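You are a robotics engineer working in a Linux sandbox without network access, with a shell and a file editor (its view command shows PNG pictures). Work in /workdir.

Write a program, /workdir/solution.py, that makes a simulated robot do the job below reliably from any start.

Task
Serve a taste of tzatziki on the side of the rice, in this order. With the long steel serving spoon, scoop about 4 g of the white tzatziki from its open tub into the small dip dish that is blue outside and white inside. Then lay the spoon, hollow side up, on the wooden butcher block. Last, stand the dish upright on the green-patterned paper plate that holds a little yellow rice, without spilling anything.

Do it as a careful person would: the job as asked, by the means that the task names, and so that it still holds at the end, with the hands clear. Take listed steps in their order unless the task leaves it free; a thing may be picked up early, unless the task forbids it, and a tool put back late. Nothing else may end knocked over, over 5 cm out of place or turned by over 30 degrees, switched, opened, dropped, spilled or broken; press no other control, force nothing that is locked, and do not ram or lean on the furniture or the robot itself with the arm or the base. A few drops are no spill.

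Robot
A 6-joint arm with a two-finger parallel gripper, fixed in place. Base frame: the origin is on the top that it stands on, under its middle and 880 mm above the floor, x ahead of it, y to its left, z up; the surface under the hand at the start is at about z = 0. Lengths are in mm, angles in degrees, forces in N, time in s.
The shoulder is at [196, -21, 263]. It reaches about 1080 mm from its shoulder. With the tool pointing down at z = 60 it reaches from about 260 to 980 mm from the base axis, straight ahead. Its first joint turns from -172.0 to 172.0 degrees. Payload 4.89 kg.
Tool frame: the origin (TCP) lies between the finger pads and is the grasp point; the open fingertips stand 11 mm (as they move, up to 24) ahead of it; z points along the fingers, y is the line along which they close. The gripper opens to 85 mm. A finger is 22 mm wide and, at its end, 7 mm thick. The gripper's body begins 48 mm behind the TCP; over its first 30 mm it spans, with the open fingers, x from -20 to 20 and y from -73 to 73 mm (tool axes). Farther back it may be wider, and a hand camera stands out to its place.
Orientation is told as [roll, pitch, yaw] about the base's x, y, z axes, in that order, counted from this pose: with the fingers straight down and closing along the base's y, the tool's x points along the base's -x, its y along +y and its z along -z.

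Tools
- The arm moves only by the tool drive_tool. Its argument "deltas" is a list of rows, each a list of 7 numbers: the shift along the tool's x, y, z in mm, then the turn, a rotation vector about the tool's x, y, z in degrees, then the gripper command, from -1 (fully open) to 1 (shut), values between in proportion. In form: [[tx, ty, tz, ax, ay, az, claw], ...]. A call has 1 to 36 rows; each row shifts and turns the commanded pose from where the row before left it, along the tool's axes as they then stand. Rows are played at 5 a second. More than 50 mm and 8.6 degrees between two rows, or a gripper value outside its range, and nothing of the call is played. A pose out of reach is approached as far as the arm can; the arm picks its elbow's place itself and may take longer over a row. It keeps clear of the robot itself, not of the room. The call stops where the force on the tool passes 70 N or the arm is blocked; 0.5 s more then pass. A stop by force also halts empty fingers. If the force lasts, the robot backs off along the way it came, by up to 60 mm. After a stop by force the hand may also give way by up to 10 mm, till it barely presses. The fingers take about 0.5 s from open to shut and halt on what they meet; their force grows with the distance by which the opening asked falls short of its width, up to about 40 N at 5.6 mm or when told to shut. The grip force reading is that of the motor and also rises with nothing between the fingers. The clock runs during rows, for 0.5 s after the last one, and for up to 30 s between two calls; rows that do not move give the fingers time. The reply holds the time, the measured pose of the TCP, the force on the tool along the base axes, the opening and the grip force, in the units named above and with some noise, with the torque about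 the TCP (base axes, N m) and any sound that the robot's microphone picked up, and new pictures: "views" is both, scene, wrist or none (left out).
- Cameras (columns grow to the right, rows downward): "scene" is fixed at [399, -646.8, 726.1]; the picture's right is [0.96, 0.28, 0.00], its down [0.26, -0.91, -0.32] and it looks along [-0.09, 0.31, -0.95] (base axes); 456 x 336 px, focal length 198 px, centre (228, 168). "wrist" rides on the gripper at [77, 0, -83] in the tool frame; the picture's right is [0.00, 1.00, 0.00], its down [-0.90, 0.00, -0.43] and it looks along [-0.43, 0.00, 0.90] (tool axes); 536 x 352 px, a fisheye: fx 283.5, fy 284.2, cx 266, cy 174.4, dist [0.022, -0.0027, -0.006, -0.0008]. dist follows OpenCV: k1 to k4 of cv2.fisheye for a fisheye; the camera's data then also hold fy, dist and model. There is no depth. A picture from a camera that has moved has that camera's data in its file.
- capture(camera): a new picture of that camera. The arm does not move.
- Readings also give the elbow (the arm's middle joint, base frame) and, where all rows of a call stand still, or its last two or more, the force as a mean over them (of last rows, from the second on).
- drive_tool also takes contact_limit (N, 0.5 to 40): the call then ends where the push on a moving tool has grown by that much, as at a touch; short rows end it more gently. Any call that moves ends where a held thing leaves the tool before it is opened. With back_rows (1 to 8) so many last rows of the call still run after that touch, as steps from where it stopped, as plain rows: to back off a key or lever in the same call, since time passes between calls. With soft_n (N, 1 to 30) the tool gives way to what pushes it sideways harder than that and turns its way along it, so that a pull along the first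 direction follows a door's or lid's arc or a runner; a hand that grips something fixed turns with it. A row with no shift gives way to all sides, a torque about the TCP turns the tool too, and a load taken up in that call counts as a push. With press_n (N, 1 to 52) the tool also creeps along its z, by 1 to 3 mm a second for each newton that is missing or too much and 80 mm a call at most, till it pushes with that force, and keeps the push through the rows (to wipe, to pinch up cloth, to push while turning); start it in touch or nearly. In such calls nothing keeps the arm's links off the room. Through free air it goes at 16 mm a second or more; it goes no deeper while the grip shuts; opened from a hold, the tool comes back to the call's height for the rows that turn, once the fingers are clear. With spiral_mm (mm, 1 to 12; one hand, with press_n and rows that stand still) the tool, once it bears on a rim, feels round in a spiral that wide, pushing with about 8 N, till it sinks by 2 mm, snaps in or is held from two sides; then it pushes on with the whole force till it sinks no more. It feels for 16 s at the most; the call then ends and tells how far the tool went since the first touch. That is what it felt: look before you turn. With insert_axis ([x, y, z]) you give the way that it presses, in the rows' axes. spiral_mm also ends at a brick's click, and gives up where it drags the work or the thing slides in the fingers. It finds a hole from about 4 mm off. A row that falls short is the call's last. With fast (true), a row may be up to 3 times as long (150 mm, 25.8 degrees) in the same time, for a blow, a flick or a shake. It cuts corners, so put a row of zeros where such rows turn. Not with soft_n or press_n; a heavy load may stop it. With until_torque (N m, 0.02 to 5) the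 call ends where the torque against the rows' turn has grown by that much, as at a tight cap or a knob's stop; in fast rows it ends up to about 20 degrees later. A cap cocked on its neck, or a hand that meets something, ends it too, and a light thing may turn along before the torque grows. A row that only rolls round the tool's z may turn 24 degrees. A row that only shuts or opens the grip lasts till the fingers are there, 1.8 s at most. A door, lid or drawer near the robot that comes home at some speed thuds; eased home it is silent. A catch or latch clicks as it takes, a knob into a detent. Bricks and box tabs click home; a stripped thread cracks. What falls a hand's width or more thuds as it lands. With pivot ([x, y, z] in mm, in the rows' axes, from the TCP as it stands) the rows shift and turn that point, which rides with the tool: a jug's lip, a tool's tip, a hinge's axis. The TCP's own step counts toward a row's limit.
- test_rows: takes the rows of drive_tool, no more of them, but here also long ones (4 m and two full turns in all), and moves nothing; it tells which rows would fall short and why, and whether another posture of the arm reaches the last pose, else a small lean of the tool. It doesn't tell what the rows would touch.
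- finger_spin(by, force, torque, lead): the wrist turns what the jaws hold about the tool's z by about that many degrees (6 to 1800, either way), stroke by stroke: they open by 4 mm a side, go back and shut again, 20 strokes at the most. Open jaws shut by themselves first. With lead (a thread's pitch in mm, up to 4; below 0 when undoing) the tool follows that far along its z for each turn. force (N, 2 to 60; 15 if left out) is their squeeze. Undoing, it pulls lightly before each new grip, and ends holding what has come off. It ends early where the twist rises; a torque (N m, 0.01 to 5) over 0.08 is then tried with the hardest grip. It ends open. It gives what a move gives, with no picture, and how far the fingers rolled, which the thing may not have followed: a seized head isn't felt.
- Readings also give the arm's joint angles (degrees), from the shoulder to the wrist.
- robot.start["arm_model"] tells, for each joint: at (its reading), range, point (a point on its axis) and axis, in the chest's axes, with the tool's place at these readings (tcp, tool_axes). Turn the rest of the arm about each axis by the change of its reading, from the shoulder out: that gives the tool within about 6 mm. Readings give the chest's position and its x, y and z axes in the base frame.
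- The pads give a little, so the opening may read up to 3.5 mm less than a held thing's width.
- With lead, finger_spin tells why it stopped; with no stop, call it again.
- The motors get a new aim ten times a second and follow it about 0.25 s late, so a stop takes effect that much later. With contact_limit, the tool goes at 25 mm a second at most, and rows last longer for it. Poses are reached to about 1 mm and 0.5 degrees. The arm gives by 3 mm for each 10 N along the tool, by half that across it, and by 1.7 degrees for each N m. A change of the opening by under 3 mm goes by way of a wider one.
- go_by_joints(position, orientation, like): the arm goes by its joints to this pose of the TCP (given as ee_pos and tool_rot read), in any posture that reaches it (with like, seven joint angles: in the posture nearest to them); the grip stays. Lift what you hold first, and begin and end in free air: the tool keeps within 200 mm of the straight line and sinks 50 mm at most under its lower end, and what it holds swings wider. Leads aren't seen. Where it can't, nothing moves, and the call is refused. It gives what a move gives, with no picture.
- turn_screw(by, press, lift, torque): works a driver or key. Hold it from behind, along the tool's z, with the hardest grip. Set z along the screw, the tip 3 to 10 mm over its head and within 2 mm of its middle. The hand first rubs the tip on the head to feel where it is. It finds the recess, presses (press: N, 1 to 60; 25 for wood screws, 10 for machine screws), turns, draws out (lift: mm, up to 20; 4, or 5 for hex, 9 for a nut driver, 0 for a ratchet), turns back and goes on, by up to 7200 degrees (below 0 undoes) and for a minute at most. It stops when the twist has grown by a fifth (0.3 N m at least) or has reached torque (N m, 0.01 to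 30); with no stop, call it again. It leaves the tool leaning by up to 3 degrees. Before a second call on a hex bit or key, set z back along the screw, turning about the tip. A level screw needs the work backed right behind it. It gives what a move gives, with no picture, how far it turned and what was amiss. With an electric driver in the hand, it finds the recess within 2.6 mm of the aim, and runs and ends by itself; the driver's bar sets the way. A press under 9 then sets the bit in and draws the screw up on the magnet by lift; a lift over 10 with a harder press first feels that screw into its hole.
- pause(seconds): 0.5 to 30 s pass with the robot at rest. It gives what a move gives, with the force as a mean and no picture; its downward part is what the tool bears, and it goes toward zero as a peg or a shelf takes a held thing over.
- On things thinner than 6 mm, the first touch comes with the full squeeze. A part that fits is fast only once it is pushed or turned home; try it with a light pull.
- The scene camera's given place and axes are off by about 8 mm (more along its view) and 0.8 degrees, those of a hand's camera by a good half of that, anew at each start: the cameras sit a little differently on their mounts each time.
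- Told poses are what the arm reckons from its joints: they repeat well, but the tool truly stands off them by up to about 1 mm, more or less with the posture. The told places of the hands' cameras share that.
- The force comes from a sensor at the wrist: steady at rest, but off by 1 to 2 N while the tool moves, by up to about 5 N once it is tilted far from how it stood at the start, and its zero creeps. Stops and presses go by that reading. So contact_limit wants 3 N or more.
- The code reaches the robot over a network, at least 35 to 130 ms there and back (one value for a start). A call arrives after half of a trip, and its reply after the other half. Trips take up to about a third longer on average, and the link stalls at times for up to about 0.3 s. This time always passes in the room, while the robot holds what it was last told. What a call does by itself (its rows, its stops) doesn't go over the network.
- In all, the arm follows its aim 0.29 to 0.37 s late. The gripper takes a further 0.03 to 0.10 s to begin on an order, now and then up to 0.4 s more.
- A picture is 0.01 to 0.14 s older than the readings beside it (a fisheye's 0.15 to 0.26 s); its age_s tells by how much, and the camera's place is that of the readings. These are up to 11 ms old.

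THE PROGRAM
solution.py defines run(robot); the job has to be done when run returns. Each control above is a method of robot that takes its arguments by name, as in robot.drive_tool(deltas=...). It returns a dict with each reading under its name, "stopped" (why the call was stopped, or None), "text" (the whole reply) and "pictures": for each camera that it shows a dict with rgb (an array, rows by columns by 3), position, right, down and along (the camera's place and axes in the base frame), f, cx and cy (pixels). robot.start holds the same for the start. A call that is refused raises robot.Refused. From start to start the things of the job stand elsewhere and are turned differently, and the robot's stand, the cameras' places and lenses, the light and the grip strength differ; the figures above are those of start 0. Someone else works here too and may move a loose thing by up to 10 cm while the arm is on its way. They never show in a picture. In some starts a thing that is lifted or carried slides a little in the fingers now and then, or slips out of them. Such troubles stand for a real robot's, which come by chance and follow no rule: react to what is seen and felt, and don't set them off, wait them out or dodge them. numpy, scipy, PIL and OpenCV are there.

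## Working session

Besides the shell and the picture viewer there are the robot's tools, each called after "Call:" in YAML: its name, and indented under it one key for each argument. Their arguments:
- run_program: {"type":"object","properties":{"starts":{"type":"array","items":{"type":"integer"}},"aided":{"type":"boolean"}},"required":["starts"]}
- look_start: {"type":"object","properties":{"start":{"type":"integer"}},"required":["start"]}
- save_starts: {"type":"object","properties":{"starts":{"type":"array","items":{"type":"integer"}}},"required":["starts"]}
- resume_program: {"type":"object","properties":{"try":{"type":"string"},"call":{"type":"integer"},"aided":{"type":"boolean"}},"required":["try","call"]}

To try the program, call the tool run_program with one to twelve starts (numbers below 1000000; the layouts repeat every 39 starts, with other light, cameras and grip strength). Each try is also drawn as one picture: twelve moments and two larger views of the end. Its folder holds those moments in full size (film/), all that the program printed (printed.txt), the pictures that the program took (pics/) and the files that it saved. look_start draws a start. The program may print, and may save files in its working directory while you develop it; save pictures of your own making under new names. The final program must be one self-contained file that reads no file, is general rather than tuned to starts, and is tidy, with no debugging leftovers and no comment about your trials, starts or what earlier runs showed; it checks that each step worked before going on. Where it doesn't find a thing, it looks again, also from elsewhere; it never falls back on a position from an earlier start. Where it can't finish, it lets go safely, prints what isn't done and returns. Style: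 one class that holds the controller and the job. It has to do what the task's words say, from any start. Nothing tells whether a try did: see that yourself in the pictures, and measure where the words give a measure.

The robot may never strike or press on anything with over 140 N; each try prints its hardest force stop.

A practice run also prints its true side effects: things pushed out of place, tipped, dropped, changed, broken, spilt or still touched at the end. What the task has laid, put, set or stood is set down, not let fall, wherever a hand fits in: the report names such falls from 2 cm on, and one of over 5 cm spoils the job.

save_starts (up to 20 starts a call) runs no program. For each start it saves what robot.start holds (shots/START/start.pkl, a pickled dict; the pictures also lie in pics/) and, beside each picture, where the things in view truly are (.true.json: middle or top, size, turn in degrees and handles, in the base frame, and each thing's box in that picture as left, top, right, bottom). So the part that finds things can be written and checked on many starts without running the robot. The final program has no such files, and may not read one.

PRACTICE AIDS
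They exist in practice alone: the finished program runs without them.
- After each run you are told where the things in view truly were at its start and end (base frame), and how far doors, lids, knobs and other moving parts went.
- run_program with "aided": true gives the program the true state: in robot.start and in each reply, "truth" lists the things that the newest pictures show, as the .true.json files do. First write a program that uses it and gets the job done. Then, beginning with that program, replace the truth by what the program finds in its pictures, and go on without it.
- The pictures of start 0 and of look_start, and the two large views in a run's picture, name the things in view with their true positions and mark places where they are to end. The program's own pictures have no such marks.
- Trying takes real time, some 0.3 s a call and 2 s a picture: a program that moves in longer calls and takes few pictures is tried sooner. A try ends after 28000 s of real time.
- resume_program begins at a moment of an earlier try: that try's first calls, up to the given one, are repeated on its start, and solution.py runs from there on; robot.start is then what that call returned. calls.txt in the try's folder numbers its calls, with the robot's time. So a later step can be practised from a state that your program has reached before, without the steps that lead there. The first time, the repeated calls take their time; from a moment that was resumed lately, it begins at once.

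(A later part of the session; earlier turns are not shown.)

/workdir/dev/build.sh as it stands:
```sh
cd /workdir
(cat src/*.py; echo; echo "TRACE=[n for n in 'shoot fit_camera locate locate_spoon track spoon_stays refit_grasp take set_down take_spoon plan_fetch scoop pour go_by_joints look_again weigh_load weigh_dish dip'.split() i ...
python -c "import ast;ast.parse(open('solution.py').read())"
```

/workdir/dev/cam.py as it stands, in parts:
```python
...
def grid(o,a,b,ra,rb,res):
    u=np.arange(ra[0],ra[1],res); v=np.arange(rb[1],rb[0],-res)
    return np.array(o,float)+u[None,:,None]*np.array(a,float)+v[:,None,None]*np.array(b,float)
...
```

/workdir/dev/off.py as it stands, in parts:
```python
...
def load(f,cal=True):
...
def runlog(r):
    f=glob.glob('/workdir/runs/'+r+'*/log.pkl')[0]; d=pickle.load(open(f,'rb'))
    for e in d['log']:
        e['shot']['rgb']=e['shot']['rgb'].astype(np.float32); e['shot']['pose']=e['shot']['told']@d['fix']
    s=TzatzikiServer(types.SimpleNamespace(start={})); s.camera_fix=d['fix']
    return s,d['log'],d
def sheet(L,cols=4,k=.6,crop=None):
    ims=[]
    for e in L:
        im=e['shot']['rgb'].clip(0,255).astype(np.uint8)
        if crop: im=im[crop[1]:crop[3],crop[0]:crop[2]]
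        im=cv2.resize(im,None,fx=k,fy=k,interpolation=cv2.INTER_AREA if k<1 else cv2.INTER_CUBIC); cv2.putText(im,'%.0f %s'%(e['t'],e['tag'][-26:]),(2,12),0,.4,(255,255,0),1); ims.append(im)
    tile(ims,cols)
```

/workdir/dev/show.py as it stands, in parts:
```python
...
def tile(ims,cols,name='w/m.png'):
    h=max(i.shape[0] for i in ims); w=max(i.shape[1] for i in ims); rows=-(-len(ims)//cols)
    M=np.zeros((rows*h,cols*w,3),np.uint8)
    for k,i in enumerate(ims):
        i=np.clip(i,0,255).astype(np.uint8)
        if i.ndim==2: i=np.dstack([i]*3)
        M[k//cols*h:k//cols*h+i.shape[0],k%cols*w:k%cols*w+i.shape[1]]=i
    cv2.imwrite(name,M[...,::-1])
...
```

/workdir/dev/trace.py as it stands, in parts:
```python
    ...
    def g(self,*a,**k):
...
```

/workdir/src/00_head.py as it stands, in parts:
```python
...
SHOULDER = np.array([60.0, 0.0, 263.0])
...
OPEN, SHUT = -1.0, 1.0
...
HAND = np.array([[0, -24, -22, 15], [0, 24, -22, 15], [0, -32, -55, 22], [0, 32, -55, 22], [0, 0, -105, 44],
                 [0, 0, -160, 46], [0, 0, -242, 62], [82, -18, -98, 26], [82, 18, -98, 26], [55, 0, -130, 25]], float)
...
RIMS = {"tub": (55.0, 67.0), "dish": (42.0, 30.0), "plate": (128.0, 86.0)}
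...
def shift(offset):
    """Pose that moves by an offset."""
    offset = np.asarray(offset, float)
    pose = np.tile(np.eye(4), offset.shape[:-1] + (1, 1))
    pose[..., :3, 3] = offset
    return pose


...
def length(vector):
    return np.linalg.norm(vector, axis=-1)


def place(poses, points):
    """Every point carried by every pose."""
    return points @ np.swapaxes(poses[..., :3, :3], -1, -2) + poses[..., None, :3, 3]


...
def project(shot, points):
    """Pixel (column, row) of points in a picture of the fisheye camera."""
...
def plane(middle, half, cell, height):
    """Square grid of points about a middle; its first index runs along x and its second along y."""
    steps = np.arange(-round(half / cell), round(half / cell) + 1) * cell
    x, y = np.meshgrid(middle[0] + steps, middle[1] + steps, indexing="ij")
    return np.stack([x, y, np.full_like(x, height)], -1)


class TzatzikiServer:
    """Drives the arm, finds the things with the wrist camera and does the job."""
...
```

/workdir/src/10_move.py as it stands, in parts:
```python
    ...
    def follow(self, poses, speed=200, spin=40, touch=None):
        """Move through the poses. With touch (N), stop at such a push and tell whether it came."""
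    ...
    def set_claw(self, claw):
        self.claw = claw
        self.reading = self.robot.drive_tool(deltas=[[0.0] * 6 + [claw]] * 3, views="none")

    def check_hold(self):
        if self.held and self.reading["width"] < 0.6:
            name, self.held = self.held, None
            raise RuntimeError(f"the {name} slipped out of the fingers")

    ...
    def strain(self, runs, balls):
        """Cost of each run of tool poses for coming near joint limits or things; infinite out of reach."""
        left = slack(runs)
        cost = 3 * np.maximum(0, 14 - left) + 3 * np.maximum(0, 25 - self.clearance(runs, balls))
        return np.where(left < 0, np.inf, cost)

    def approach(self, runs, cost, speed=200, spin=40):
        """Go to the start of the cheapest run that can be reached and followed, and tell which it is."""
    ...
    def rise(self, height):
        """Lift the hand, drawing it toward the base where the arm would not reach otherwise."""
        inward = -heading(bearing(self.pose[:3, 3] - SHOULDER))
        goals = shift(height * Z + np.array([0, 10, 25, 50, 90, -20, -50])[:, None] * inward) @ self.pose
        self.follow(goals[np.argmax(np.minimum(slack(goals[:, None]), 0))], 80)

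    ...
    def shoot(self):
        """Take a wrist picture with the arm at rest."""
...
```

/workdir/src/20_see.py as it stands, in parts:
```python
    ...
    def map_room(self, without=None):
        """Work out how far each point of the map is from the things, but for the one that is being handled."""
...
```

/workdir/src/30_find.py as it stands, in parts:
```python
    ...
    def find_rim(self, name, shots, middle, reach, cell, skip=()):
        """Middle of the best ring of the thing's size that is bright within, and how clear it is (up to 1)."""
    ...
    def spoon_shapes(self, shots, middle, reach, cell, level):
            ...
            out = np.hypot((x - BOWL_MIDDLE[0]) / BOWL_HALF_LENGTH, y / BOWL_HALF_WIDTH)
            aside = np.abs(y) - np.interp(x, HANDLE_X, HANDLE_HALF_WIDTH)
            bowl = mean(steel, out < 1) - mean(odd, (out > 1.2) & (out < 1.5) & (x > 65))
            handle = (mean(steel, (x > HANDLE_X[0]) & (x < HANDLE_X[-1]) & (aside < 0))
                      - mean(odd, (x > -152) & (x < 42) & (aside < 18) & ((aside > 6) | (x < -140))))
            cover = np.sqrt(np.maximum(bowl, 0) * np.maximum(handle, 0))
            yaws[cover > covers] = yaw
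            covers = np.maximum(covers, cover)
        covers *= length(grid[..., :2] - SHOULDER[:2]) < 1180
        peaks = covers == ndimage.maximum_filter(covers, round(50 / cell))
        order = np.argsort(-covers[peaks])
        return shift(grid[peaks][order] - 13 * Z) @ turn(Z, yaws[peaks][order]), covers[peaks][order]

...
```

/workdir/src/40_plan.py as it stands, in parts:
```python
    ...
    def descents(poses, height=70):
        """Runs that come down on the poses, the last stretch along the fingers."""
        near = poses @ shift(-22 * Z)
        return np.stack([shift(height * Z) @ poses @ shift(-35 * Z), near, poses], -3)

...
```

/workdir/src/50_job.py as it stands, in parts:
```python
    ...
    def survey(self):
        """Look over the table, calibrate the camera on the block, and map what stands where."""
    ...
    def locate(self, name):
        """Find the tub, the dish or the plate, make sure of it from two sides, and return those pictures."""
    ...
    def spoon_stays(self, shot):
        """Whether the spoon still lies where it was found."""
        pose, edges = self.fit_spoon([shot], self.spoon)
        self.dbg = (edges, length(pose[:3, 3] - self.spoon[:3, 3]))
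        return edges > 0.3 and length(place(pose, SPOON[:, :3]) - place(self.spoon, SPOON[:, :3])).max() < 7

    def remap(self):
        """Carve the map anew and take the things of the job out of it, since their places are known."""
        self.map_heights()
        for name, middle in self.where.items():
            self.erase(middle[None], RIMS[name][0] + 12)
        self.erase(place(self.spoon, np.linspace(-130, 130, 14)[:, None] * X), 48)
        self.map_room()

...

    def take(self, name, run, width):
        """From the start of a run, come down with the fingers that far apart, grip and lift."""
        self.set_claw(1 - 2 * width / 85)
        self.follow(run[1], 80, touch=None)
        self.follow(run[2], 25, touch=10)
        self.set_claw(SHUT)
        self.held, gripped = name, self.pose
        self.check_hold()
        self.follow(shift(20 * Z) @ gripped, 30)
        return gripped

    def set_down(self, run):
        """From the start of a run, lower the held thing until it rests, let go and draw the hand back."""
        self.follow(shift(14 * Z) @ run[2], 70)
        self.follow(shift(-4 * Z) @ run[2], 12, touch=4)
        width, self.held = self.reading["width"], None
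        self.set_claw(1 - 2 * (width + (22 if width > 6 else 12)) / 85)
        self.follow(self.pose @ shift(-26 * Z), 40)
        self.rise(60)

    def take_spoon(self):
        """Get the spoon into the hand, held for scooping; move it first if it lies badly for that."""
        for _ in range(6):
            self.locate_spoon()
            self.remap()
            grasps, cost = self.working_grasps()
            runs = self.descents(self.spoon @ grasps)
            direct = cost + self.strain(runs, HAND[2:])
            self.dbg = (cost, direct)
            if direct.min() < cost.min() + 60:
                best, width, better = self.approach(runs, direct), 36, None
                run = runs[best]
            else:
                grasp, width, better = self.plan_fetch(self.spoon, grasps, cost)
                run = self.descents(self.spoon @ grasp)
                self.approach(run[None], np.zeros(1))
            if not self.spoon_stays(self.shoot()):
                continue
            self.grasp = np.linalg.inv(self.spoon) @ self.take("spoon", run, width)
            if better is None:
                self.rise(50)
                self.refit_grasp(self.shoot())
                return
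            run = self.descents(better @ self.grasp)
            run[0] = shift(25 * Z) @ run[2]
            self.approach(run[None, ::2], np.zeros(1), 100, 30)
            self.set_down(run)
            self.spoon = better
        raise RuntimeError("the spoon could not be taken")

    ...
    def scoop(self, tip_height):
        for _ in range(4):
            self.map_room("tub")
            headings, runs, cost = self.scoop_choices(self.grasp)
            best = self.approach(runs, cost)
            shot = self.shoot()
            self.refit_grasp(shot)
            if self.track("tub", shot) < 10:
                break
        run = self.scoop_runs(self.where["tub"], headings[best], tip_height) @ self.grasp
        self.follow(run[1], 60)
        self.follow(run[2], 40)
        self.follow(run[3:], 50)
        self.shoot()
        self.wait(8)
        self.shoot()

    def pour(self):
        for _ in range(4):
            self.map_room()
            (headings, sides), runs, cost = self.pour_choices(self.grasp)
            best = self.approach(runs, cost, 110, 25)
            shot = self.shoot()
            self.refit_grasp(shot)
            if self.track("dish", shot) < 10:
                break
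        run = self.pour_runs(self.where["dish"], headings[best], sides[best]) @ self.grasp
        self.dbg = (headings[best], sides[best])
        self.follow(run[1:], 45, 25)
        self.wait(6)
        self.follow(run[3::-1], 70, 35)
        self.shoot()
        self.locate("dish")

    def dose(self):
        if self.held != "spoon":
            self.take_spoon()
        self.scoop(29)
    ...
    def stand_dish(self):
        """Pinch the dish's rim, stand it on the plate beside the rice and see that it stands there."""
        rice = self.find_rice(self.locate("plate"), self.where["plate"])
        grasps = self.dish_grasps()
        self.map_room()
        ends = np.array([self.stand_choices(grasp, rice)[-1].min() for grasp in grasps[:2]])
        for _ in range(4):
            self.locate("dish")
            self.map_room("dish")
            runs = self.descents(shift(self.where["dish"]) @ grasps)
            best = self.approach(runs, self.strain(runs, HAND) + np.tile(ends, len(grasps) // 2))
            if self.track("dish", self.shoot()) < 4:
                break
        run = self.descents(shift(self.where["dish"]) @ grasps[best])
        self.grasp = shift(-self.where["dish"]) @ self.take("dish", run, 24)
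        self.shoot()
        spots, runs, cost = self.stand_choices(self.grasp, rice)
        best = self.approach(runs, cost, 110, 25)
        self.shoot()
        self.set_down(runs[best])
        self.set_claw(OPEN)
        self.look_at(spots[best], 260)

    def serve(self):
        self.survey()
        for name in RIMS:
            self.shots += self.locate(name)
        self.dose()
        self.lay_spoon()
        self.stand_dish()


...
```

View /workdir/w/m.png

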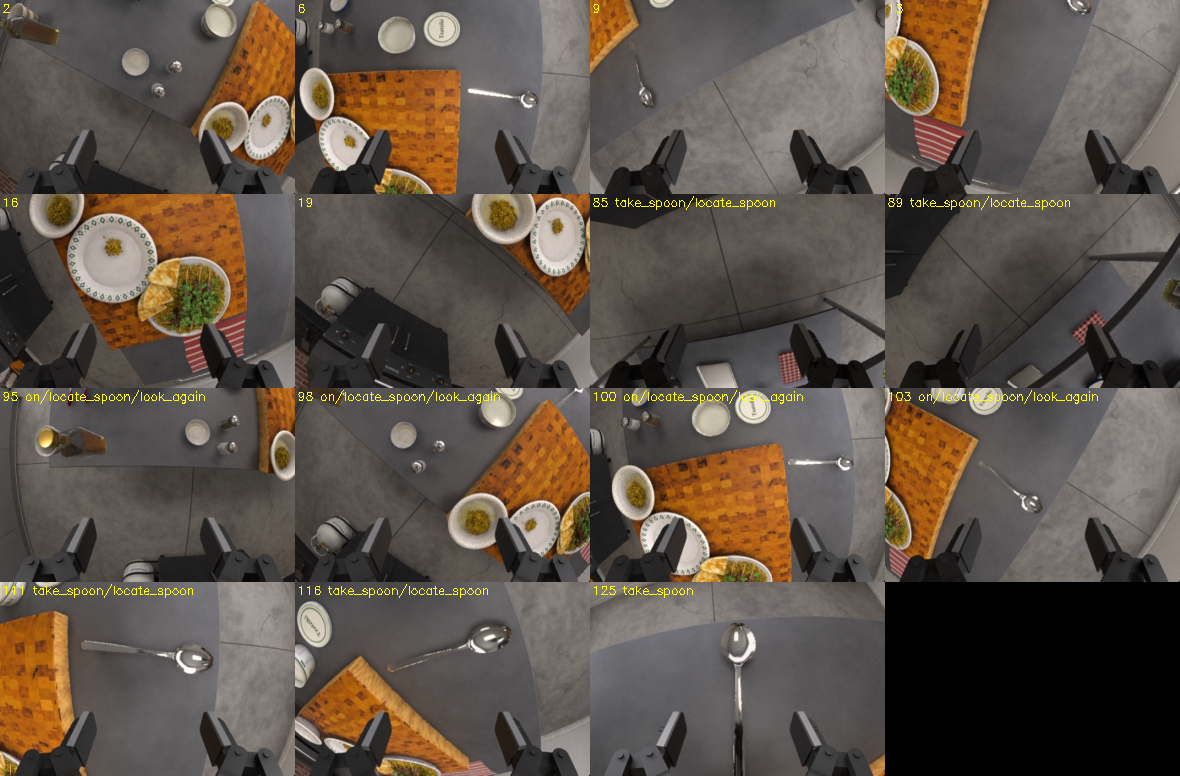

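```bash
cd /workdir; cat > /tmp/b.py <<'E'
import json,glob,numpy as np
for k in range(39):
    T={}
    for f in glob.glob(f'shots/{k}/pics/*.true.json'):
        for t in json.load(open(f))['things']: T[t['name']]=t
    if 'butcher block' not in T: print(k,'-'); continue
    b=T['butcher block']; c=np.array(b['centre'][:2]); a=np.radians(b['yaw']); R=np.array([[np.cos(a),np.sin(a)],[-np.sin(a),np.cos(a)]])
    print(k,b['centre'][:2],b['yaw'],*[ '%s %s %d'%(n[-5:],(R@(np.array(T[n]['centre'][:2])-c)).round(),np.linalg.norm(np.array(T[n]['centre'][:2])-c)) for n in('serving spoon','tzatziki tub','dip dish','paper plate') if n in T])
E
python /tmp/b.py
```

```text
0 [510.0, -266.0] -45.0 spoon [ 355. -444.] 568 i tub [392. -52.] 395  dish [511. -42.] 512 plate [ 31. 123.] 126
1 [751.0, -222.0] 180.0 spoon [ 406. -499.] 643 i tub [594.  37.] 595  dish [440.  14.] 440 plate [ 31. 123.] 126
2 [801.0, -222.0] 180.0 spoon [ 219. -442.] 493 i tub [408. -88.] 417  dish [577. 159.] 598 plate [ 31. 123.] 126
3 [549.0, 172.0] 0.0 spoon [ 464. -440.] 639 i tub [532.   2.] 532  dish [359. 149.] 388 plate [ 31. 123.] 126
4 [266.0, 510.0] 45.0 i tub [409. -71.] 415  dish [381.  77.] 388 plate [ 32. 122.] 126
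5 [510.0, -266.0] -45.0 spoon [ 387. -463.] 603 i tub [462. -62.] 466  dish [382.  78.] 389 plate [ 31. 123.] 126
6 [549.0, 172.0] 0.0 spoon [ 492. -416.] 644 i tub [419. -70.] 424  dish [371. 110.] 386 plate [ 31. 123.] 126
7 [266.0, 510.0] 45.0 spoon [ 462. -547.] 715 i tub [421. -58.] 425  dish [362. 122.] 381 plate [ 31. 123.] 126
8 [549.0, -28.0] 0.0 spoon [ 348. -446.] 565 i tub [546.   5.] 546  dish [369.   9.] 369 plate [ 31. 123.] 126
9 [751.0, -222.0] 180.0 spoon [ 166. -375.] 410 i tub [440. -51.] 442  dish [581. 114.] 592 plate [ 31. 123.] 126
10 [724.0, 409.0] -135.0 spoon [ 274. -479.] 551 i tub [475. -64.] 479  dish [590. 144.] 607 plate [ 30. 122.] 126
11 [801.0, -222.0] 180.0 spoon [ 335. -441.] 553 i tub [400. -40.] 401  dish [581. 157.] 601 plate [ 31. 123.] 126
12 [801.0, -222.0] 180.0 spoon [ 503. -457.] 679 i tub [405. -72.] 411  dish [615.  62.] 618 plate [ 31. 123.] 126
13 [801.0, -222.0] 180.0 spoon [ 398. -505.] 642 i tub [585.  25.] 585  dish [381.  78.] 388 plate [ 31. 123.] 126
14 [724.0, 409.0] -135.0 spoon [ 173. -471.] 501 i tub [483. -64.] 487  dish [576. 165.] 598 plate [ 31. 123.] 126
15 [510.0, -266.0] -45.0 spoon [ 246. -502.] 559 i tub [384. -77.] 391  dish [517. -67.] 521 plate [ 31. 123.] 126
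16 [801.0, -222.0] 180.0 spoon [ 398. -484.] 626 i tub [425. -54.] 428  dish [556.  95.] 564 plate [ 31. 123.] 126
17 [724.0, 409.0] -135.0 spoon [ 181. -477.] 509 i tub [450. -74.] 455  dish [567. 146.] 585 plate [ 31. 123.] 126
18 [510.0, -266.0] -45.0 spoon [ 330. -500.] 599 i tub [404. -65.] 409  dish [381.  77.] 388 plate [ 31. 123.] 126
19 [510.0, -266.0] -45.0 spoon [ 474. -499.] 688 i tub [392. -52.] 395  dish [369. 123.] 389 plate [ 31. 123.] 126
20 [801.0, -172.0] 180.0 spoon [ 508. -471.] 692 i tub [480. -36.] 481  dish [610.  91.] 616 plate [ 31. 123.] 126
21 [510.0, -266.0] -45.0 spoon [ 363. -467.] 591 i tub [439. -29.] 440  dish [370. 120.] 388 plate [ 31. 123.] 126
22 [801.0, -222.0] 180.0 spoon [ 187. -383.] 426 i tub [410. -36.] 411  dish [573. 201.] 607 plate [ 31. 123.] 126
23 [510.0, -266.0] -45.0 spoon [ 231. -426.] 484 i tub [494. -54.] 497  dish [371. 222.] 431 plate [ 31. 123.] 126
24 [510.0, -266.0] -45.0 spoon [ 185. -522.] 553 i tub [387. -81.] 395  dish [382.  78.] 389 plate [ 31. 123.] 126
25 [801.0, -172.0] 180.0 spoon [ 162. -476.] 502 i tub [444. -78.] 450  dish [574. 119.] 586 plate [ 31. 123.] 126
26 [801.0, -172.0] 180.0 spoon [ 530. -419.] 675 i tub [473.  -5.] 473  dish [616. 134.] 630 plate [ 31. 123.] 126
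27 [801.0, -172.0] 180.0 spoon [ 230. -509.] 558 i tub [439. -58.] 442  dish [585. 108.] 594 plate [ 31. 123.] 126
28 [724.0, 409.0] -135.0 spoon [ 318. -489.] 583 i tub [443. -67.] 448  dish [584. 147.] 602 plate [ 31. 123.] 126
29 [549.0, -28.0] 0.0 spoon [ 119. -498.] 512 i tub [391. -52.] 394  dish [528.  -9.] 528 plate [ 31. 123.] 126
30 [510.0, -266.0] -45.0 spoon [ 175. -488.] 518 i tub [479. -57.] 482  dish [368. 131.] 390 plate [ 31. 123.] 126
31 [801.0, -222.0] 180.0 spoon [ 424. -533.] 681 i tub [600.  42.] 601  dish [595. 195.] 626 plate [ 31. 123.] 126
32 [801.0, -222.0] 180.0 spoon [ 408. -440.] 600 i tub [382.   9.] 382  dish [580. 182.] 607 plate [ 31. 123.] 126
33 [510.0, -266.0] -45.0 spoon [ 180. -414.] 451 i tub [431. -92.] 441  dish [382.  78.] 389 plate [ 31. 123.] 126
34 [266.0, 510.0] 45.0 spoon [ 518. -487.] 711 i tub [431. -57.] 435  dish [381.  77.] 388 plate [ 31. 123.] 126
35 [751.0, -172.0] 180.0 spoon [ 284. -430.] 515 i tub [430. -18.] 430  dish [575. 138.] 591 plate [ 31. 123.] 126
36 [801.0, -222.0] 180.0 spoon [ 503. -507.] 714 i tub [433. -47.] 435  dish [604.  98.] 611 plate [ 31. 123.] 126
37 [549.0, -128.0] 0.0 spoon [ 364. -528.] 641 i tub [539.  18.] 539  dish [556. 175.] 582 plate [ 31. 123.] 126
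38 [549.0, -28.0] 0.0 spoon [ 245. -479.] 538 i tub [515. -23.] 515  dish [395.  -3.] 395 plate [ 31. 123.] 126
```

```bash
cd /workdir; python - <<'E'
s=open('src/30_find.py').read()
s=s.replace('''        covers *= length(grid[..., :2] - SHOULDER[:2]) < 1180
''','''        covers *= (length(grid[..., :2] - SHOULDER[:2]) < 1180) * np.clip((1000 - length(grid - middle)) / 280, 0, 1)
''')
open('src/30_find.py','w').write(s)
s=open('src/50_job.py').read()
a=s.index('    def take(self'); b=s.index('    def set_down')
s=s[:a]+'''    def take(self, name, run, width):
        """From the start of a run, come down on a thing while it stays in place, grip it and lift it."""
        self.set_claw(1 - 2 * width / 85)
        for step, pose in enumerate(run):
            touched = step and self.follow(pose, 25, touch=8)
            shot = self.shoot()
            stays = self.spoon_stays(shot) if name == "spoon" else self.dish_stays(shot)
            if not stays or (touched and length(self.pose[:3, 3] - run[-1, :3, 3]) > 5):
                self.follow(run[max(step - 1, 0)::-1], 50)
                raise RuntimeError(f"the {name} is not where it was seen")
        self.set_claw(SHUT)
        self.held, gripped = name, self.pose
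        self.check_hold()
        self.follow(shift(20 * Z) @ gripped, 30)
        return gripped

'''+s[b:]
s=s.replace('''            if not self.spoon_stays(self.shoot()):
                continue
''','')
s=s.replace('''    def remap(self):''','''    def dish_stays(self, shot):
        """Whether the dish still stands where it was found."""
        middle, score = self.find_rim("dish", [shot], self.where["dish"], 12, 1.5)
        self.dbg = (score, length(middle - self.where["dish"]))
        return score > 0.2 and length(middle - self.where["dish"]) < 5

    def remap(self):''')
a=s.index('        for _ in range(4):\n            self.locate("dish")'); b=s.index('        self.grasp = shift(-self.where["dish"])')
s=s[:a]+'''        self.locate("dish")
        self.map_room("dish")
        runs = self.descents(shift(self.where["dish"]) @ grasps)
        run = runs[self.approach(runs, self.strain(runs, HAND) + np.tile(ends, len(grasps) // 2))]
'''+s[b:]
a=s.index('    def serve(self):')
s=s[:a]+'''    def find_things(self):
        self.survey()
        for name in RIMS:
            self.shots += self.locate(name)

    def recover(self):
        """After a mishap, get the hand up into free air."""
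        self.rise(60)
        if not self.held:
            self.set_claw(OPEN)

    def serve(self):
        steps = [("finding the things", self.find_things), ("spooning the tzatziki into the dish", self.dose),
                 ("laying the spoon on the block", self.lay_spoon), ("standing the dish on the plate", self.stand_dish)]
        failures = 0
        while steps and failures < 4:
            try:
                steps[0][1]()
                steps, failures = steps[1:], 0
            except (RuntimeError, self.robot.Refused) as trouble:
                print(f"While {steps[0][0]}: {trouble}")
                failures += 1
                self.recover()
        if steps:
            print("Not done: " + "; ".join(what for what, _ in steps))


def run(robot):
    TzatzikiServer(robot).serve()
'''
open('src/50_job.py','w').write(s)
E
sed -i 's/spoon_stays refit/spoon_stays dish_stays refit/' dev/build.sh; sh dev/build.sh
```

```text
(no output)
```

Call:
run_program:
  starts: [2,39,43,42]

```text
start 2: the program ran to its end; ended at 228 s after 139 calls; force stops 0; side effects: none; picture: runs/028_start2/film.png
truly, at the start (base frame, mm): serving spoon middle [582.0, 220.0, 11.0], turned 82.0 degrees; tzatziki tub middle [393.0, -134.0, 34.0], turned 83.0 degrees; dip dish middle [224.0, -381.0, 15.0], turned 30.0 degrees; butcher block middle [801.0, -222.0, 30.0], turned 180.0 degrees; paper plate middle [770.0, -345.0, 73.0], turned 180.0 degrees; pepper shaker middle [335.0, -340.0, 44.0], turned -150.0 degrees; paper bowl middle [564.0, -429.0, 81.0], turned -180.0 degrees; salt shaker middle [325.0, -425.0, 44.0], turned 180.0 degrees; tzatziki tub lid middle [365.0, 0.0, 5.0], turned 180.0 degrees
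truly, at the end (base frame, mm): serving spoon middle [679.0, -120.0, 71.0], turned -134.0 degrees; tzatziki tub middle [393.0, -134.0, 34.0], turned 83.0 degrees; dip dish middle [806.0, -353.0, 78.0], turned 32.0 degrees; butcher block middle [801.0, -222.0, 30.0], turned 180.0 degrees; paper plate middle [770.0, -346.0, 72.0], turned -180.0 degrees; pita wedge middle [850.0, -209.0, 91.0]; pita wedge middle [902.0, -252.0, 91.0]; pita wedge middle [935.0, -286.0, 89.0]; paper bowl middle [564.0, -429.0, 81.0], turned -180.0 degrees; kefta kebab middle [942.0, -185.0, 106.0], turned 160.0 degrees; kefta kebab middle [950.0, -148.0, 105.0], turned 160.0 degrees; serving platter middle [963.0, -166.0, 73.0], turned 180.0 degrees; kefta kebab middle [1005.0, -150.0, 93.0], turned 70.0 degrees; kefta kebab middle [965.0, -119.0, 105.0], turned 161.0 degrees; kefta kebab middle [1034.0, -177.0, 93.0], turned 70.0 degrees

start 39: the program ran to its end; ended at 388 s after 234 calls; force stops 0; side effects: none; picture: runs/028_start39/film.png
truly, at the start (base frame, mm): serving spoon middle [447.0, -832.0, 11.0], turned 167.0 degrees; tzatziki tub middle [750.0, -580.0, 34.0], turned -45.0 degrees; dip dish middle [842.0, -657.0, 15.0], turned 126.0 degrees; butcher block middle [510.0, -266.0, 30.0], turned -45.0 degrees; paper plate middle [619.0, -201.0, 73.0], turned -45.0 degrees; kefta kebab middle [321.0, -223.0, 105.0], turned -64.0 degrees; kefta kebab middle [353.0, -213.0, 105.0], turned -65.0 degrees; kefta kebab middle [384.0, -192.0, 106.0], turned -65.0 degrees; kefta kebab middle [315.0, -173.0, 93.0], turned -155.0 degrees; serving platter middle [356.0, -192.0, 73.0], turned -45.0 degrees; kefta kebab middle [313.0, -134.0, 93.0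], turned -155.0 degrees; pita wedge middle [466.0, -240.0, 91.0]; pita wedge middle [460.0, -174.0, 91.0]
truly, at the end (base frame, mm): serving spoon middle [529.0, -421.0, 71.0], turned -179.0 degrees; tzatziki tub middle [750.0, -580.0, 34.0], turned -45.0 degrees; dip dish middle [842.0, -657.0, 15.0], turned 126.0 degrees; butcher block middle [510.0, -266.0, 30.0], turned -45.0 degrees; paper plate middle [619.0, -201.0, 73.0], turned -45.0 degrees; tzatziki tub lid middle [661.0, -732.0, 5.0], turned -45.0 degrees; plastic fork middle [827.0, -813.0, 6.0], turned 39.0 degrees; pepper shaker middle [923.0, -513.0, 44.0], turned -15.0 degrees; salt shaker middle [990.0, -460.0, 44.0], turned -45.0 degrees; paper bowl middle [824.0, -288.0, 81.0], turned -45.0 degrees
While spooning the tzatziki into the dish: the spoon is not where it was seen
While standing the dish on the plate: the dish is not where it was seen
While standing the dish on the plate: the dish is not where it was seen
While standing the dish on the plate: the dish is not where it was seen
While standing the dish on the plate: the dish is not where it was seen
Not done: standing the dish on the plate

start 43: the program ran to its end; ended at 193 s after 104 calls; force stops 0; side effects: none; picture: runs/028_start43/film.png
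truly, at the start (base frame, mm): serving spoon middle [934.0, 538.0, 11.0], turned -51.0 degrees; tzatziki tub middle [606.0, 749.0, 34.0], turned -52.0 degrees; dip dish middle [481.0, 834.0, 15.0], turned 45.0 degrees; butcher block middle [266.0, 510.0, 30.0], turned 45.0 degrees; paper plate middle [202.0, 619.0, 73.0], turned 45.0 degrees; pita wedge middle [241.0, 466.0, 91.0]; pita wedge middle [174.0, 460.0, 91.0]; kefta kebab middle [193.0, 384.0, 106.0], turned 25.0 degrees; pita wedge middle [126.0, 461.0, 89.0]; kefta kebab middle [213.0, 353.0, 105.0], turned 25.0 degrees; kefta kebab middle [223.0, 321.0, 105.0], turned 26.0 degrees; serving platter middle [192.0, 356.0, 73.0], turned 45.0 degrees; kefta kebab middle [173.0, 315.0, 93.0], turned -65.0 degrees; kefta kebab middle [134.0, 313.0, 93.0], turned -65.0 degrees; paper bowl middle [288.0, 824.0, 81.0], turned 45.0 degrees
truly, at the end (base frame, mm): serving spoon middle [934.0, 538.0, 11.0], turned -51.0 degrees; tzatziki tub middle [606.0, 749.0, 34.0], turned -52.0 degrees; dip dish middle [481.0, 834.0, 15.0], turned 45.0 degrees; butcher block middle [266.0, 510.0, 30.0], turned 45.0 degrees; paper plate middle [202.0, 619.0, 73.0], turned 45.0 degrees; tzatziki tub lid middle [732.0, 661.0, 5.0], turned 45.0 degrees; plastic fork middle [813.0, 827.0, 6.0], turned 129.0 degrees
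While spooning the tzatziki into the dish: the spoon is not where it was seen
While spooning the tzatziki into the dish: the spoon is not where it was seen
While spooning the tzatziki into the dish: the spoon is not where it was seen
While spooning the tzatziki into the dish: the spoon is not where it was seen
Not done: spooning the tzatziki into the dish; laying the spoon on the block; standing the dish on the plate

start 42: the program ran to its end; ended at 231 s after 138 calls; force stops 0; side effects: none; picture: runs/028_start42/film.png
truly, at the start (base frame, mm): serving spoon middle [1013.0, -268.0, 11.0], turned -13.0 degrees; tzatziki tub middle [1081.0, 174.0, 34.0], turned -109.0 degrees; dip dish middle [908.0, 321.0, 15.0], turned 91.0 degrees; butcher block middle [549.0, 172.0, 30.0], turned 0.0 degrees; paper plate middle [580.0, 295.0, 73.0], turned 0.0 degrees; pita wedge middle [500.0, 160.0, 91.0]; kefta kebab middle [384.0, 69.0, 105.0], turned -19.0 degrees; kefta kebab middle [400.0, 99.0, 105.0], turned -20.0 degrees; kefta kebab middle [407.0, 135.0, 106.0], turned -20.0 degrees; serving platter middle [387.0, 116.0, 73.0], turned 0.0 degrees; pita wedge middle [448.0, 202.0, 91.0]; kefta kebab middle [345.0, 100.0, 93.0], turned -110.0 degrees; kefta kebab middle [316.0, 127.0, 93.0], turned -110.0 degrees; pita wedge middle [415.0, 237.0, 89.0]
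truly, at the end (base frame, mm): serving spoon middle [666.0, 48.0, 71.0], turned -137.0 degrees; tzatziki tub middle [1081.0, 174.0, 34.0], turned -109.0 degrees; dip dish middle [543.0, 310.0, 78.0], turned 104.0 degrees; butcher block middle [549.0, 172.0, 30.0], turned 0.0 degrees; paper plate middle [580.0, 296.0, 72.0], turned 0.0 degrees; pita wedge middle [499.0, 159.0, 91.0]; pita wedge middle [448.0, 202.0, 91.0]; pita wedge middle [415.0, 237.0, 89.0]; paper bowl middle [785.0, 380.0, 81.0], turned 0.0 degrees; kefta kebab middle [408.0, 135.0, 106.0], turned -20.0 degrees; kefta kebab middle [401.0, 98.0, 105.0], turned -20.0 degrees; serving platter middle [387.0, 116.0, 73.0], turned 0.0 degrees; kefta kebab middle [345.0, 100.0, 93.0], turned -110.0 degrees; kefta kebab middle [385.0, 69.0, 105.0], turned -19.0 degrees; kefta kebab middle [316.0, 127.0, 93.0], turned -110.0 degrees
```

```bash
cd /workdir; for k in 2 39 43 42; do echo "== $k"; cut -c1-150 runs/028_start$k/trace.txt | grep -v '^[0-9.]* locate (' | head -48; done; cat > /tmp/a.py <<'E'
exec(open('dev/off.py').read())
s,L,d=runlog('028_start2'); sheet([e for e in L if 'locate_spoon' not in e['tag']][16:],5,.5)
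E
python /tmp/a.py
```

```text
== 2
31.6 fit_camera () -> True [-1.1, -3.7, -0.8, 0.2, 0.1, -0.1, 0.5] w 85.2 
84.9  locate_spoon () ->  (<582 219 0|82>,0.47) w 85.2 
96.5   spoon_stays () -> True (0.50,1.04) w 36.0 
100.7   spoon_stays () -> True (0.56,1.92) w 36.0 
102.8   spoon_stays () -> True (0.55,2.51) w 36.0 
106.3  take (spoon,36) -> <579 199 28|82>  w 11.7 
108.0  refit_grasp () ->  ([-1.5, -1.2, 0.0],0.56) w 11.7 
108.0 take_spoon () ->   w 11.7 
112.1  refit_grasp () ->  ([0.4, 0.4, 0.0],0.65) w 11.7 
112.1  track (tub) -> 0.29 0.47 w 11.7 
126.6 scoop (29) ->   w 11.7 
132.8  refit_grasp () ->  ([0.4, 0.8, 0.0],0.65) w 11.7 
132.8  track (dish) -> 0.79 0.33 w 11.7 
152.0  locate (dish) -> (,) 0.01 w 11.7 
152.0 pour () ->   w 11.7 
158.2 refit_grasp () ->  ([0.4, -0.2, -0.4],0.58) w 11.7 
167.7 set_down () ->   w 34.5 
175.8 locate_spoon () ->  (<678 -121 60|-134>,0.63) w 84.9 
195.6  dish_stays () -> True (0.66,0.00) w 24.0 
199.9  dish_stays () -> True (0.44,1.50) w 24.0 
201.9  dish_stays () -> True (0.34,1.50) w 24.0 
205.2 take (dish,24) -> <208 -424 38|-20>  w 3.9 
224.7 set_down () ->   w 15.9 
== 39
32.2 fit_camera () -> True [-1.9, 1.1, 3.0, -0.2, 0.3, 0.2, 0.6] w 85.0 
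91.7  locate_spoon () ->  (<445 -831 0|167>,0.50) w 85.0 
91.7  plan_fetch () -> (<-14 0 29|180>,36.00,<440 -750 0|-30>)  w 85.0 
102.4   spoon_stays () -> True (0.66,4.20) w 36.4 
106.9   spoon_stays () -> True (0.67,6.07) w 36.4 
108.9   spoon_stays () -> True (0.59,2.38) w 36.4 
112.3  take (spoon,36.00) -> <459 -835 28|-13>  w 12.2 
127.5  set_down () ->   w 33.9 
134.9  locate_spoon () ->  (<439 -750 0|-30>,0.54) w 33.9 
149.3   spoon_stays () -> True (0.59,1.92) w 36.0 
153.6   spoon_stays () -> False (0.17,8.00) w 36.0 
156.2 take !! RuntimeError('the spoon is not where it was seen')
156.2 take_spoon !! RuntimeError('the spoon is not where it was seen')
167.3  locate_spoon () ->  (<402 -697 0|-28>,0.51) w 85.0 
179.9   spoon_stays () -> True (0.58,1.40) w 36.0 
184.1   spoon_stays () -> True (0.62,0.93) w 36.0 
186.2   spoon_stays () -> True (0.63,0.93) w 36.0 
189.6  take (spoon,36) -> <384 -689 28|-29>  w 11.2 
191.4  refit_grasp () ->  ([0.0, 0.1, -0.4],0.59) w 11.2 
191.4 take_spoon () ->   w 11.2 
194.6  refit_grasp () ->  ([-0.2, 0.1, 0.0],0.69) w 11.2 
194.6  track (tub) -> 1.70 0.51 w 11.2 
209.2 scoop (29) ->   w 11.2 
212.5  refit_grasp () ->  ([0.2, 1.3, 0.0],0.63) w 11.2 
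212.5  track (dish) -> 0.40 0.31 w 11.2 
231.0  locate (dish) -> (,) -0.01 w 11.2 
231.0 pour () ->   w 11.2 
237.3 refit_grasp () ->  ([-0.2, 0.3, -0.3],0.59) w 11.2 
247.2 set_down () ->   w 33.2 
255.0 locate_spoon () ->  (<529 -421 60|180>,0.59) w 85.0 
276.3  dish_stays () -> True (0.70,0.00) w 24.1 
280.8  dish_stays () -> True (0.33,1.50) w 24.1 
282.8  dish_stays () -> False (0.18,1.50) w 24.1 
286.0 take !! RuntimeError('the dish is not where it was seen')
310.2  dish_stays () -> True (0.68,0.00) w 24.5 
314.6  dish_stays () -> True (0.26,2.12) w 24.5 
316.7  dish_stays () -> False (0.19,2.12) w 24.5 
319.9 take !! RuntimeError('the dish is not where it was seen')
341.9  dish_stays () -> True (0.69,0.00) w 24.5 
346.3  dish_stays () -> True (0.35,2.12) w 24.5 
348.3  dish_stays () -> False (0.19,2.12) w 24.5 
351.5 take !! RuntimeError('the dish is not where it was seen')
375.2  dish_stays () -> True (0.70,0.00) w 24.5 
379.6  dish_stays () -> True (0.34,2.12) w 24.5 
381.7  dish_stays () -> False (0.17,2.12) w 24.5 
384.9 take !! RuntimeError('the dish is not where it was seen')
== 43
37.0 fit_camera () -> True [-0.5, -1.8, -1.5, -0.3, -0.3, 0.2, -0.5] w 85.2 
89.8  locate_spoon () ->  (<936 535 0|-51>,0.48) w 85.2 
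89.8  plan_fetch () -> (<85 -38 29|-7>,12.00,<860 510 0|-30>)  w 85.2 
105.6   spoon_stays () -> False (0.49,5.31) w 12.5 
106.9 take !! RuntimeError('the spoon is not where it was seen')
106.9 take_spoon !! RuntimeError('the spoon is not where it was seen')
117.7  locate_spoon () ->  (<934 537 0|-51>,0.42) w 85.2 
117.7  plan_fetch () -> (<85 -38 29|-7>,12.00,<830 510 0|-30>)  w 85.2 
127.5   spoon_stays () -> False (0.49,5.17) w 11.5 
128.9 take !! RuntimeError('the spoon is not where it was seen')
128.9 take_spoon !! RuntimeError('the spoon is not where it was seen')
139.8  locate_spoon () ->  (<934 537 0|-51>,0.42) w 85.2 
139.8  plan_fetch () -> (<85 -38 29|-7>,12.00,<830 510 0|-30>)  w 85.2 
150.6   spoon_stays () -> True (0.48,1.98) w 12.0 
155.0   spoon_stays () -> False (0.39,5.13) w 12.0 
157.8 take !! RuntimeError('the spoon is not where it was seen')
157.8 take_spoon !! RuntimeError('the spoon is not where it was seen')
169.0  locate_spoon () ->  (<934 537 0|-51>,0.41) w 85.2 
169.0  plan_fetch () -> (<85 -38 29|-7>,12.00,<860 510 0|-30>)  w 85.2 
181.6   spoon_stays () -> True (0.50,2.72) w 12.0 
186.0   spoon_stays () -> False (0.40,5.13) w 12.0 
189.0 take !! RuntimeError('the spoon is not where it was seen')
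189.0 take_spoon !! RuntimeError('the spoon is not where it was seen')
== 42
32.4 fit_camera () -> True [-2.9, 0.5, -1.4, 0.1, -0.3, -0.2, 0.2] w 85.2 
86.9  locate_spoon () ->  (<1015 -268 0|-13>,0.54) w 85.2 
98.8   spoon_stays () -> True (0.58,2.51) w 36.3 
103.3   spoon_stays () -> True (0.64,2.94) w 36.0 
105.5   spoon_stays () -> True (0.67,1.03) w 36.0 
109.0  take (spoon,36) -> <976 -259 28|-13>  w 12.9 
110.8  refit_grasp () ->  ([-2.8, 3.1, 0.0],0.58) w 12.9 
110.8 take_spoon () ->   w 12.9 
114.5  refit_grasp () ->  ([0.4, 1.6, 0.0],0.65) w 12.9 
114.5  track (tub) -> 2.35 0.46 w 12.9 
130.2 scoop (29) ->   w 12.9 
134.0  refit_grasp () ->  ([0.0, 8.6, -0.4],0.62) w 12.9 
134.0  track (dish) -> 0.50 0.46 w 12.9 
153.3  locate (dish) -> (,) 0.02 w 12.9 
153.3 pour () ->   w 12.9 
160.4 refit_grasp () ->  ([-13.5, 13.0, 2.3],0.32) w 12.9 
170.3 set_down () ->   w 34.8 
179.8 locate_spoon () ->  (<667 47 60|-137>,0.62) w 85.2 
200.1  dish_stays () -> True (0.71,0.00) w 24.3 
204.7  dish_stays () -> True (0.48,0.00) w 24.3 
206.8  dish_stays () -> True (0.40,0.00) w 24.3 
210.4 take (dish,24) -> <909 276 38|-180>  w 5.1 
226.9 set_down () ->   w 16.8 
```

View /workdir/w/m.png

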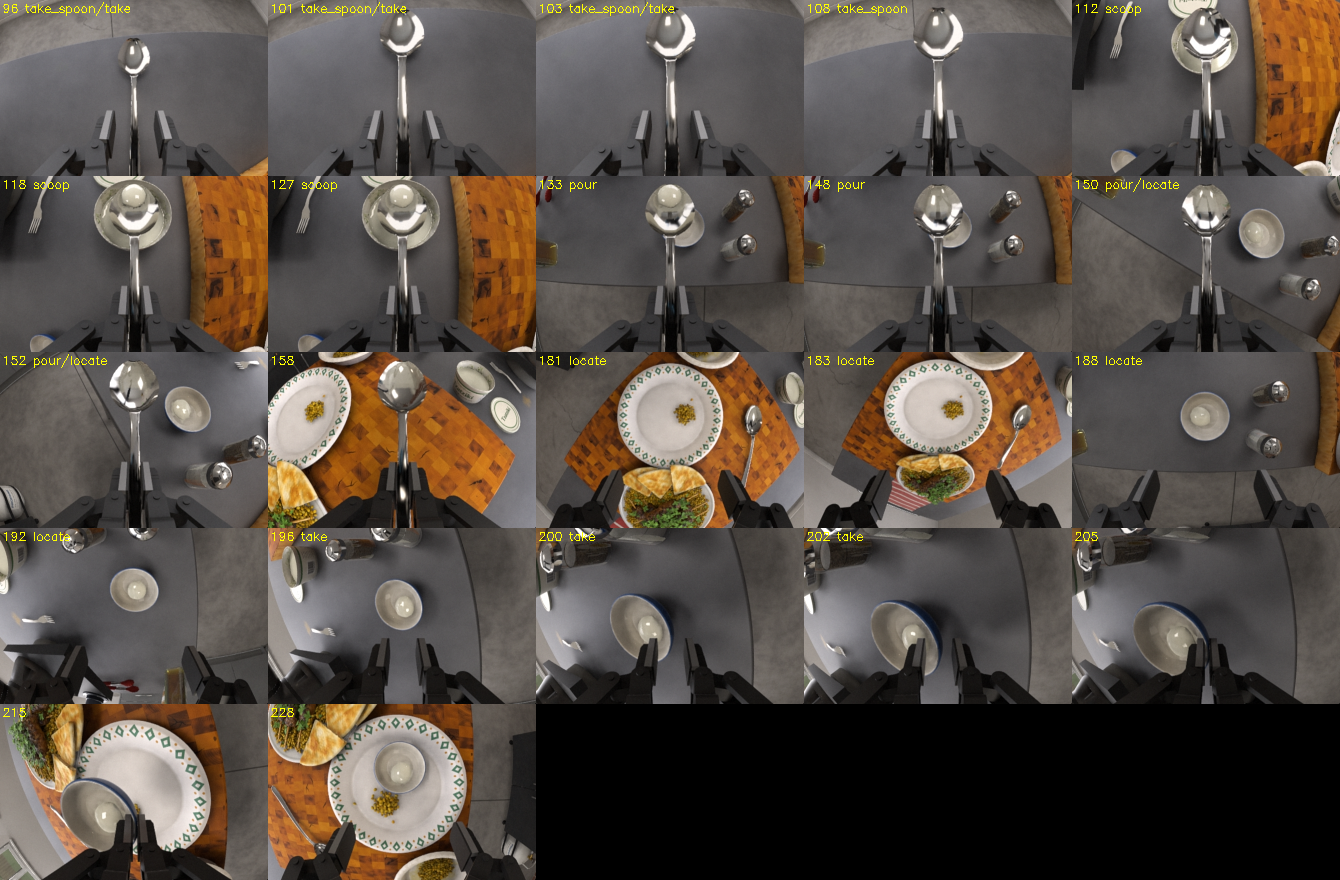

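```bash
cd /workdir; cat > /tmp/a.py <<'E'
exec(open('dev/off.py').read())
s,L,d=runlog('028_start2'); A=[L[-9],L[-2],L[-1]]
s,L,d=runlog('028_start42'); A+=[e for e in L if e['tag'] in('scoop','pour','')][:]
s,L,d=runlog('028_start39'); A+=L[-2:]
s,L,d=runlog('028_start43'); A+=[e for e in L if e['tag'].endswith('/take')][-2:]
sheet(A,4,.7)
E
python /tmp/a.py
```

```text
(no output)
```

View /workdir/w/m.png

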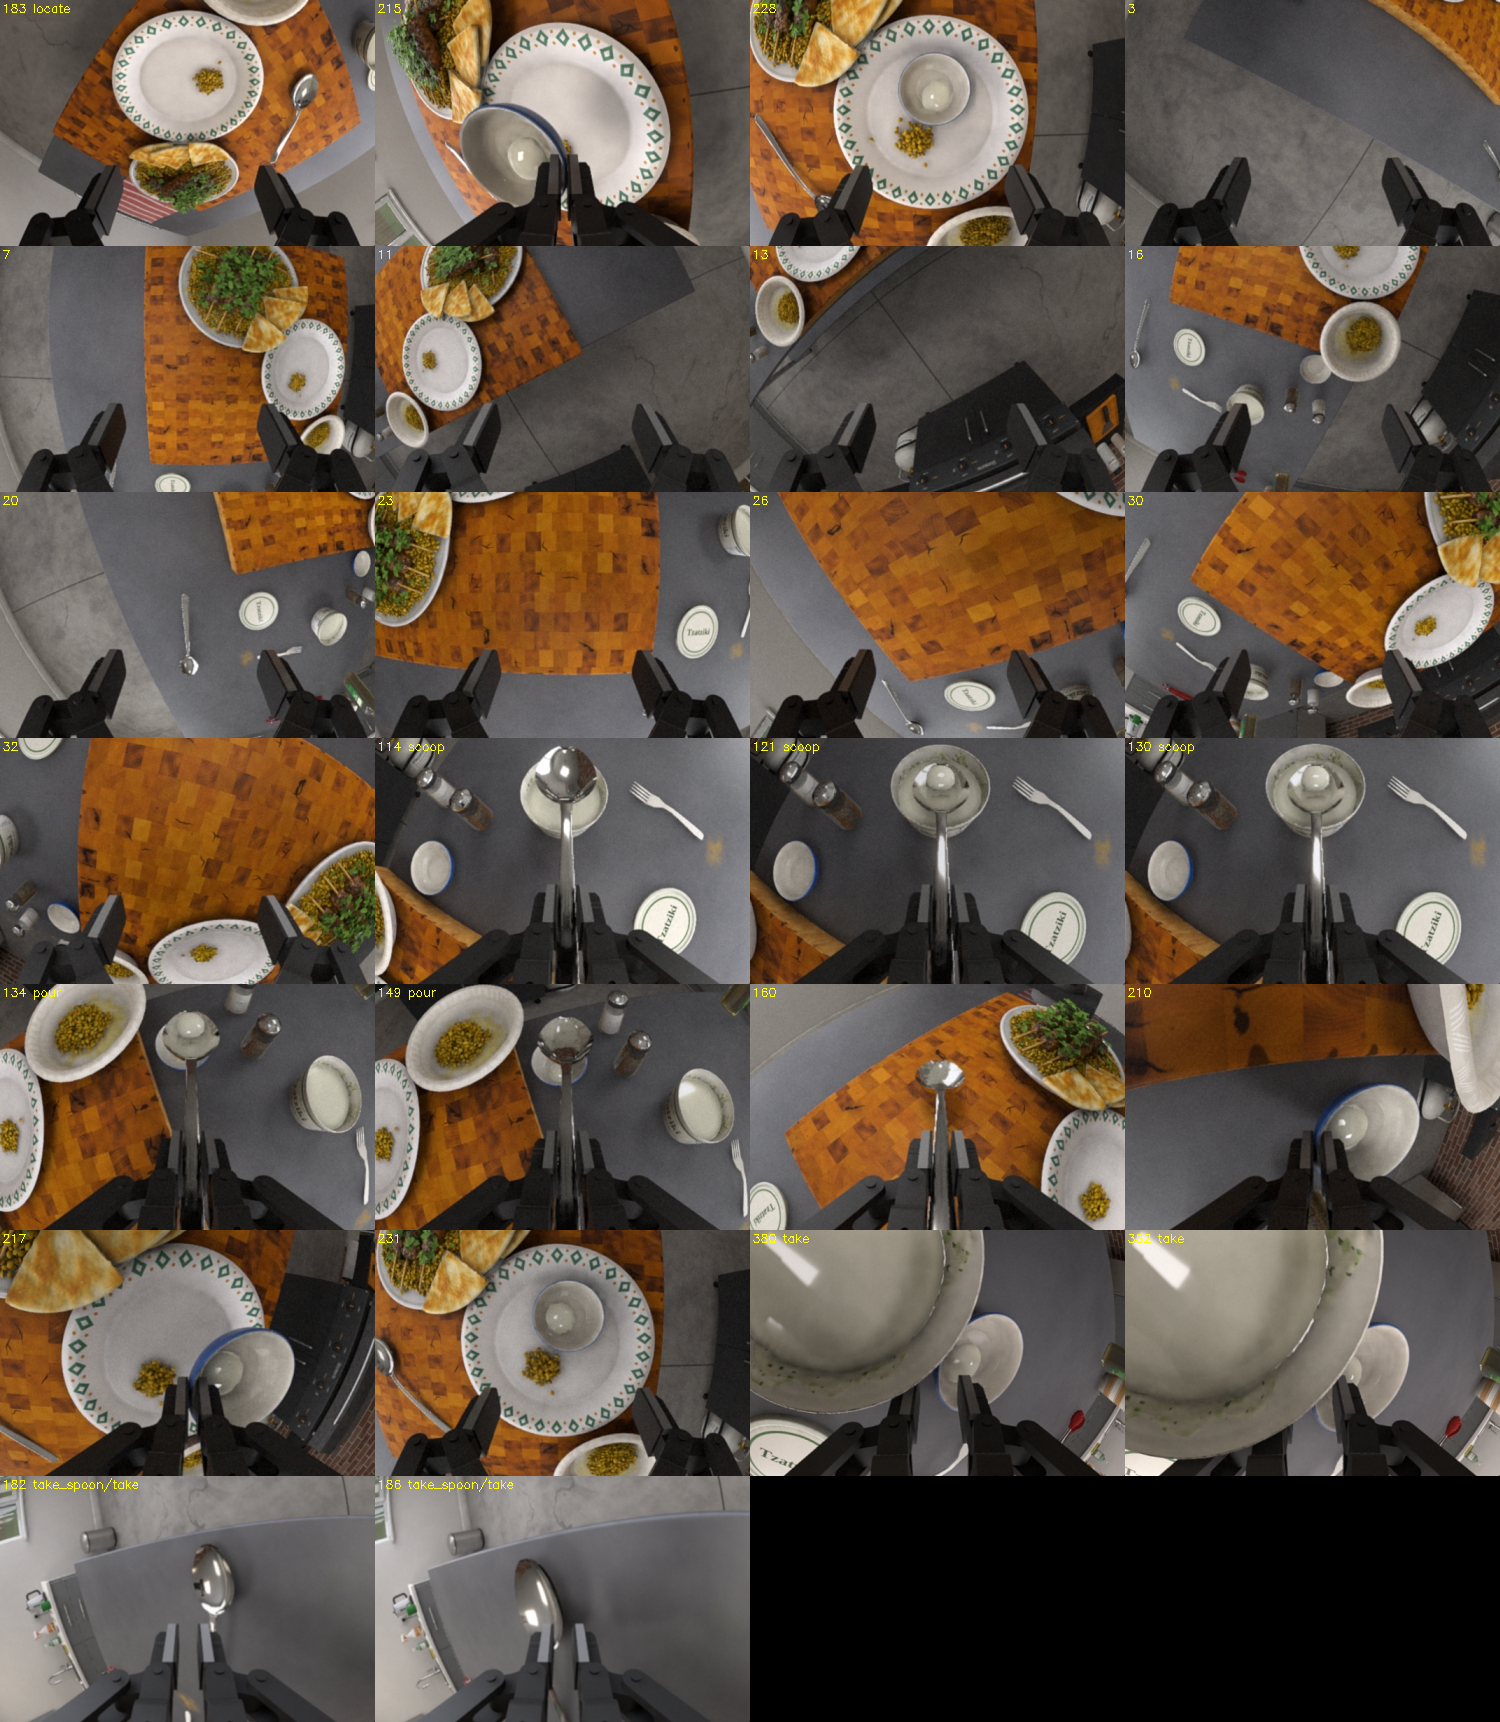

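```bash
cd /workdir; cat > /tmp/a.py <<'E'
exec(open('dev/off.py').read())
ims=[]
for r in('028_start2','028_start39','028_start42'):
    s,L,d=runlog(r)
    for e in [e for e in L if e['tag'] in('scoop','pour')]:
        sp=e['tool']@np.linalg.inv(e['grasp']); g=plane([95,0],50,.4,14); P=place(sp,g.reshape(-1,3)).reshape(g.shape)
        im=cv2.remap(e['shot']['rgb'],project(e['shot'],P).astype(np.float32),None,cv2.INTER_CUBIC)[::-1,::-1]; ims.append(im)
    e=[e for e in L if e['tag']=='pour/locate'][0]; g=plane(e['where']['dish'],50,.4,8)
    ims.append(cv2.remap(e['shot']['rgb'],project(e['shot'],g).astype(np.float32),None,cv2.INTER_CUBIC))
tile(ims,6)
E
python /tmp/a.py
```

```text
(no output)
```

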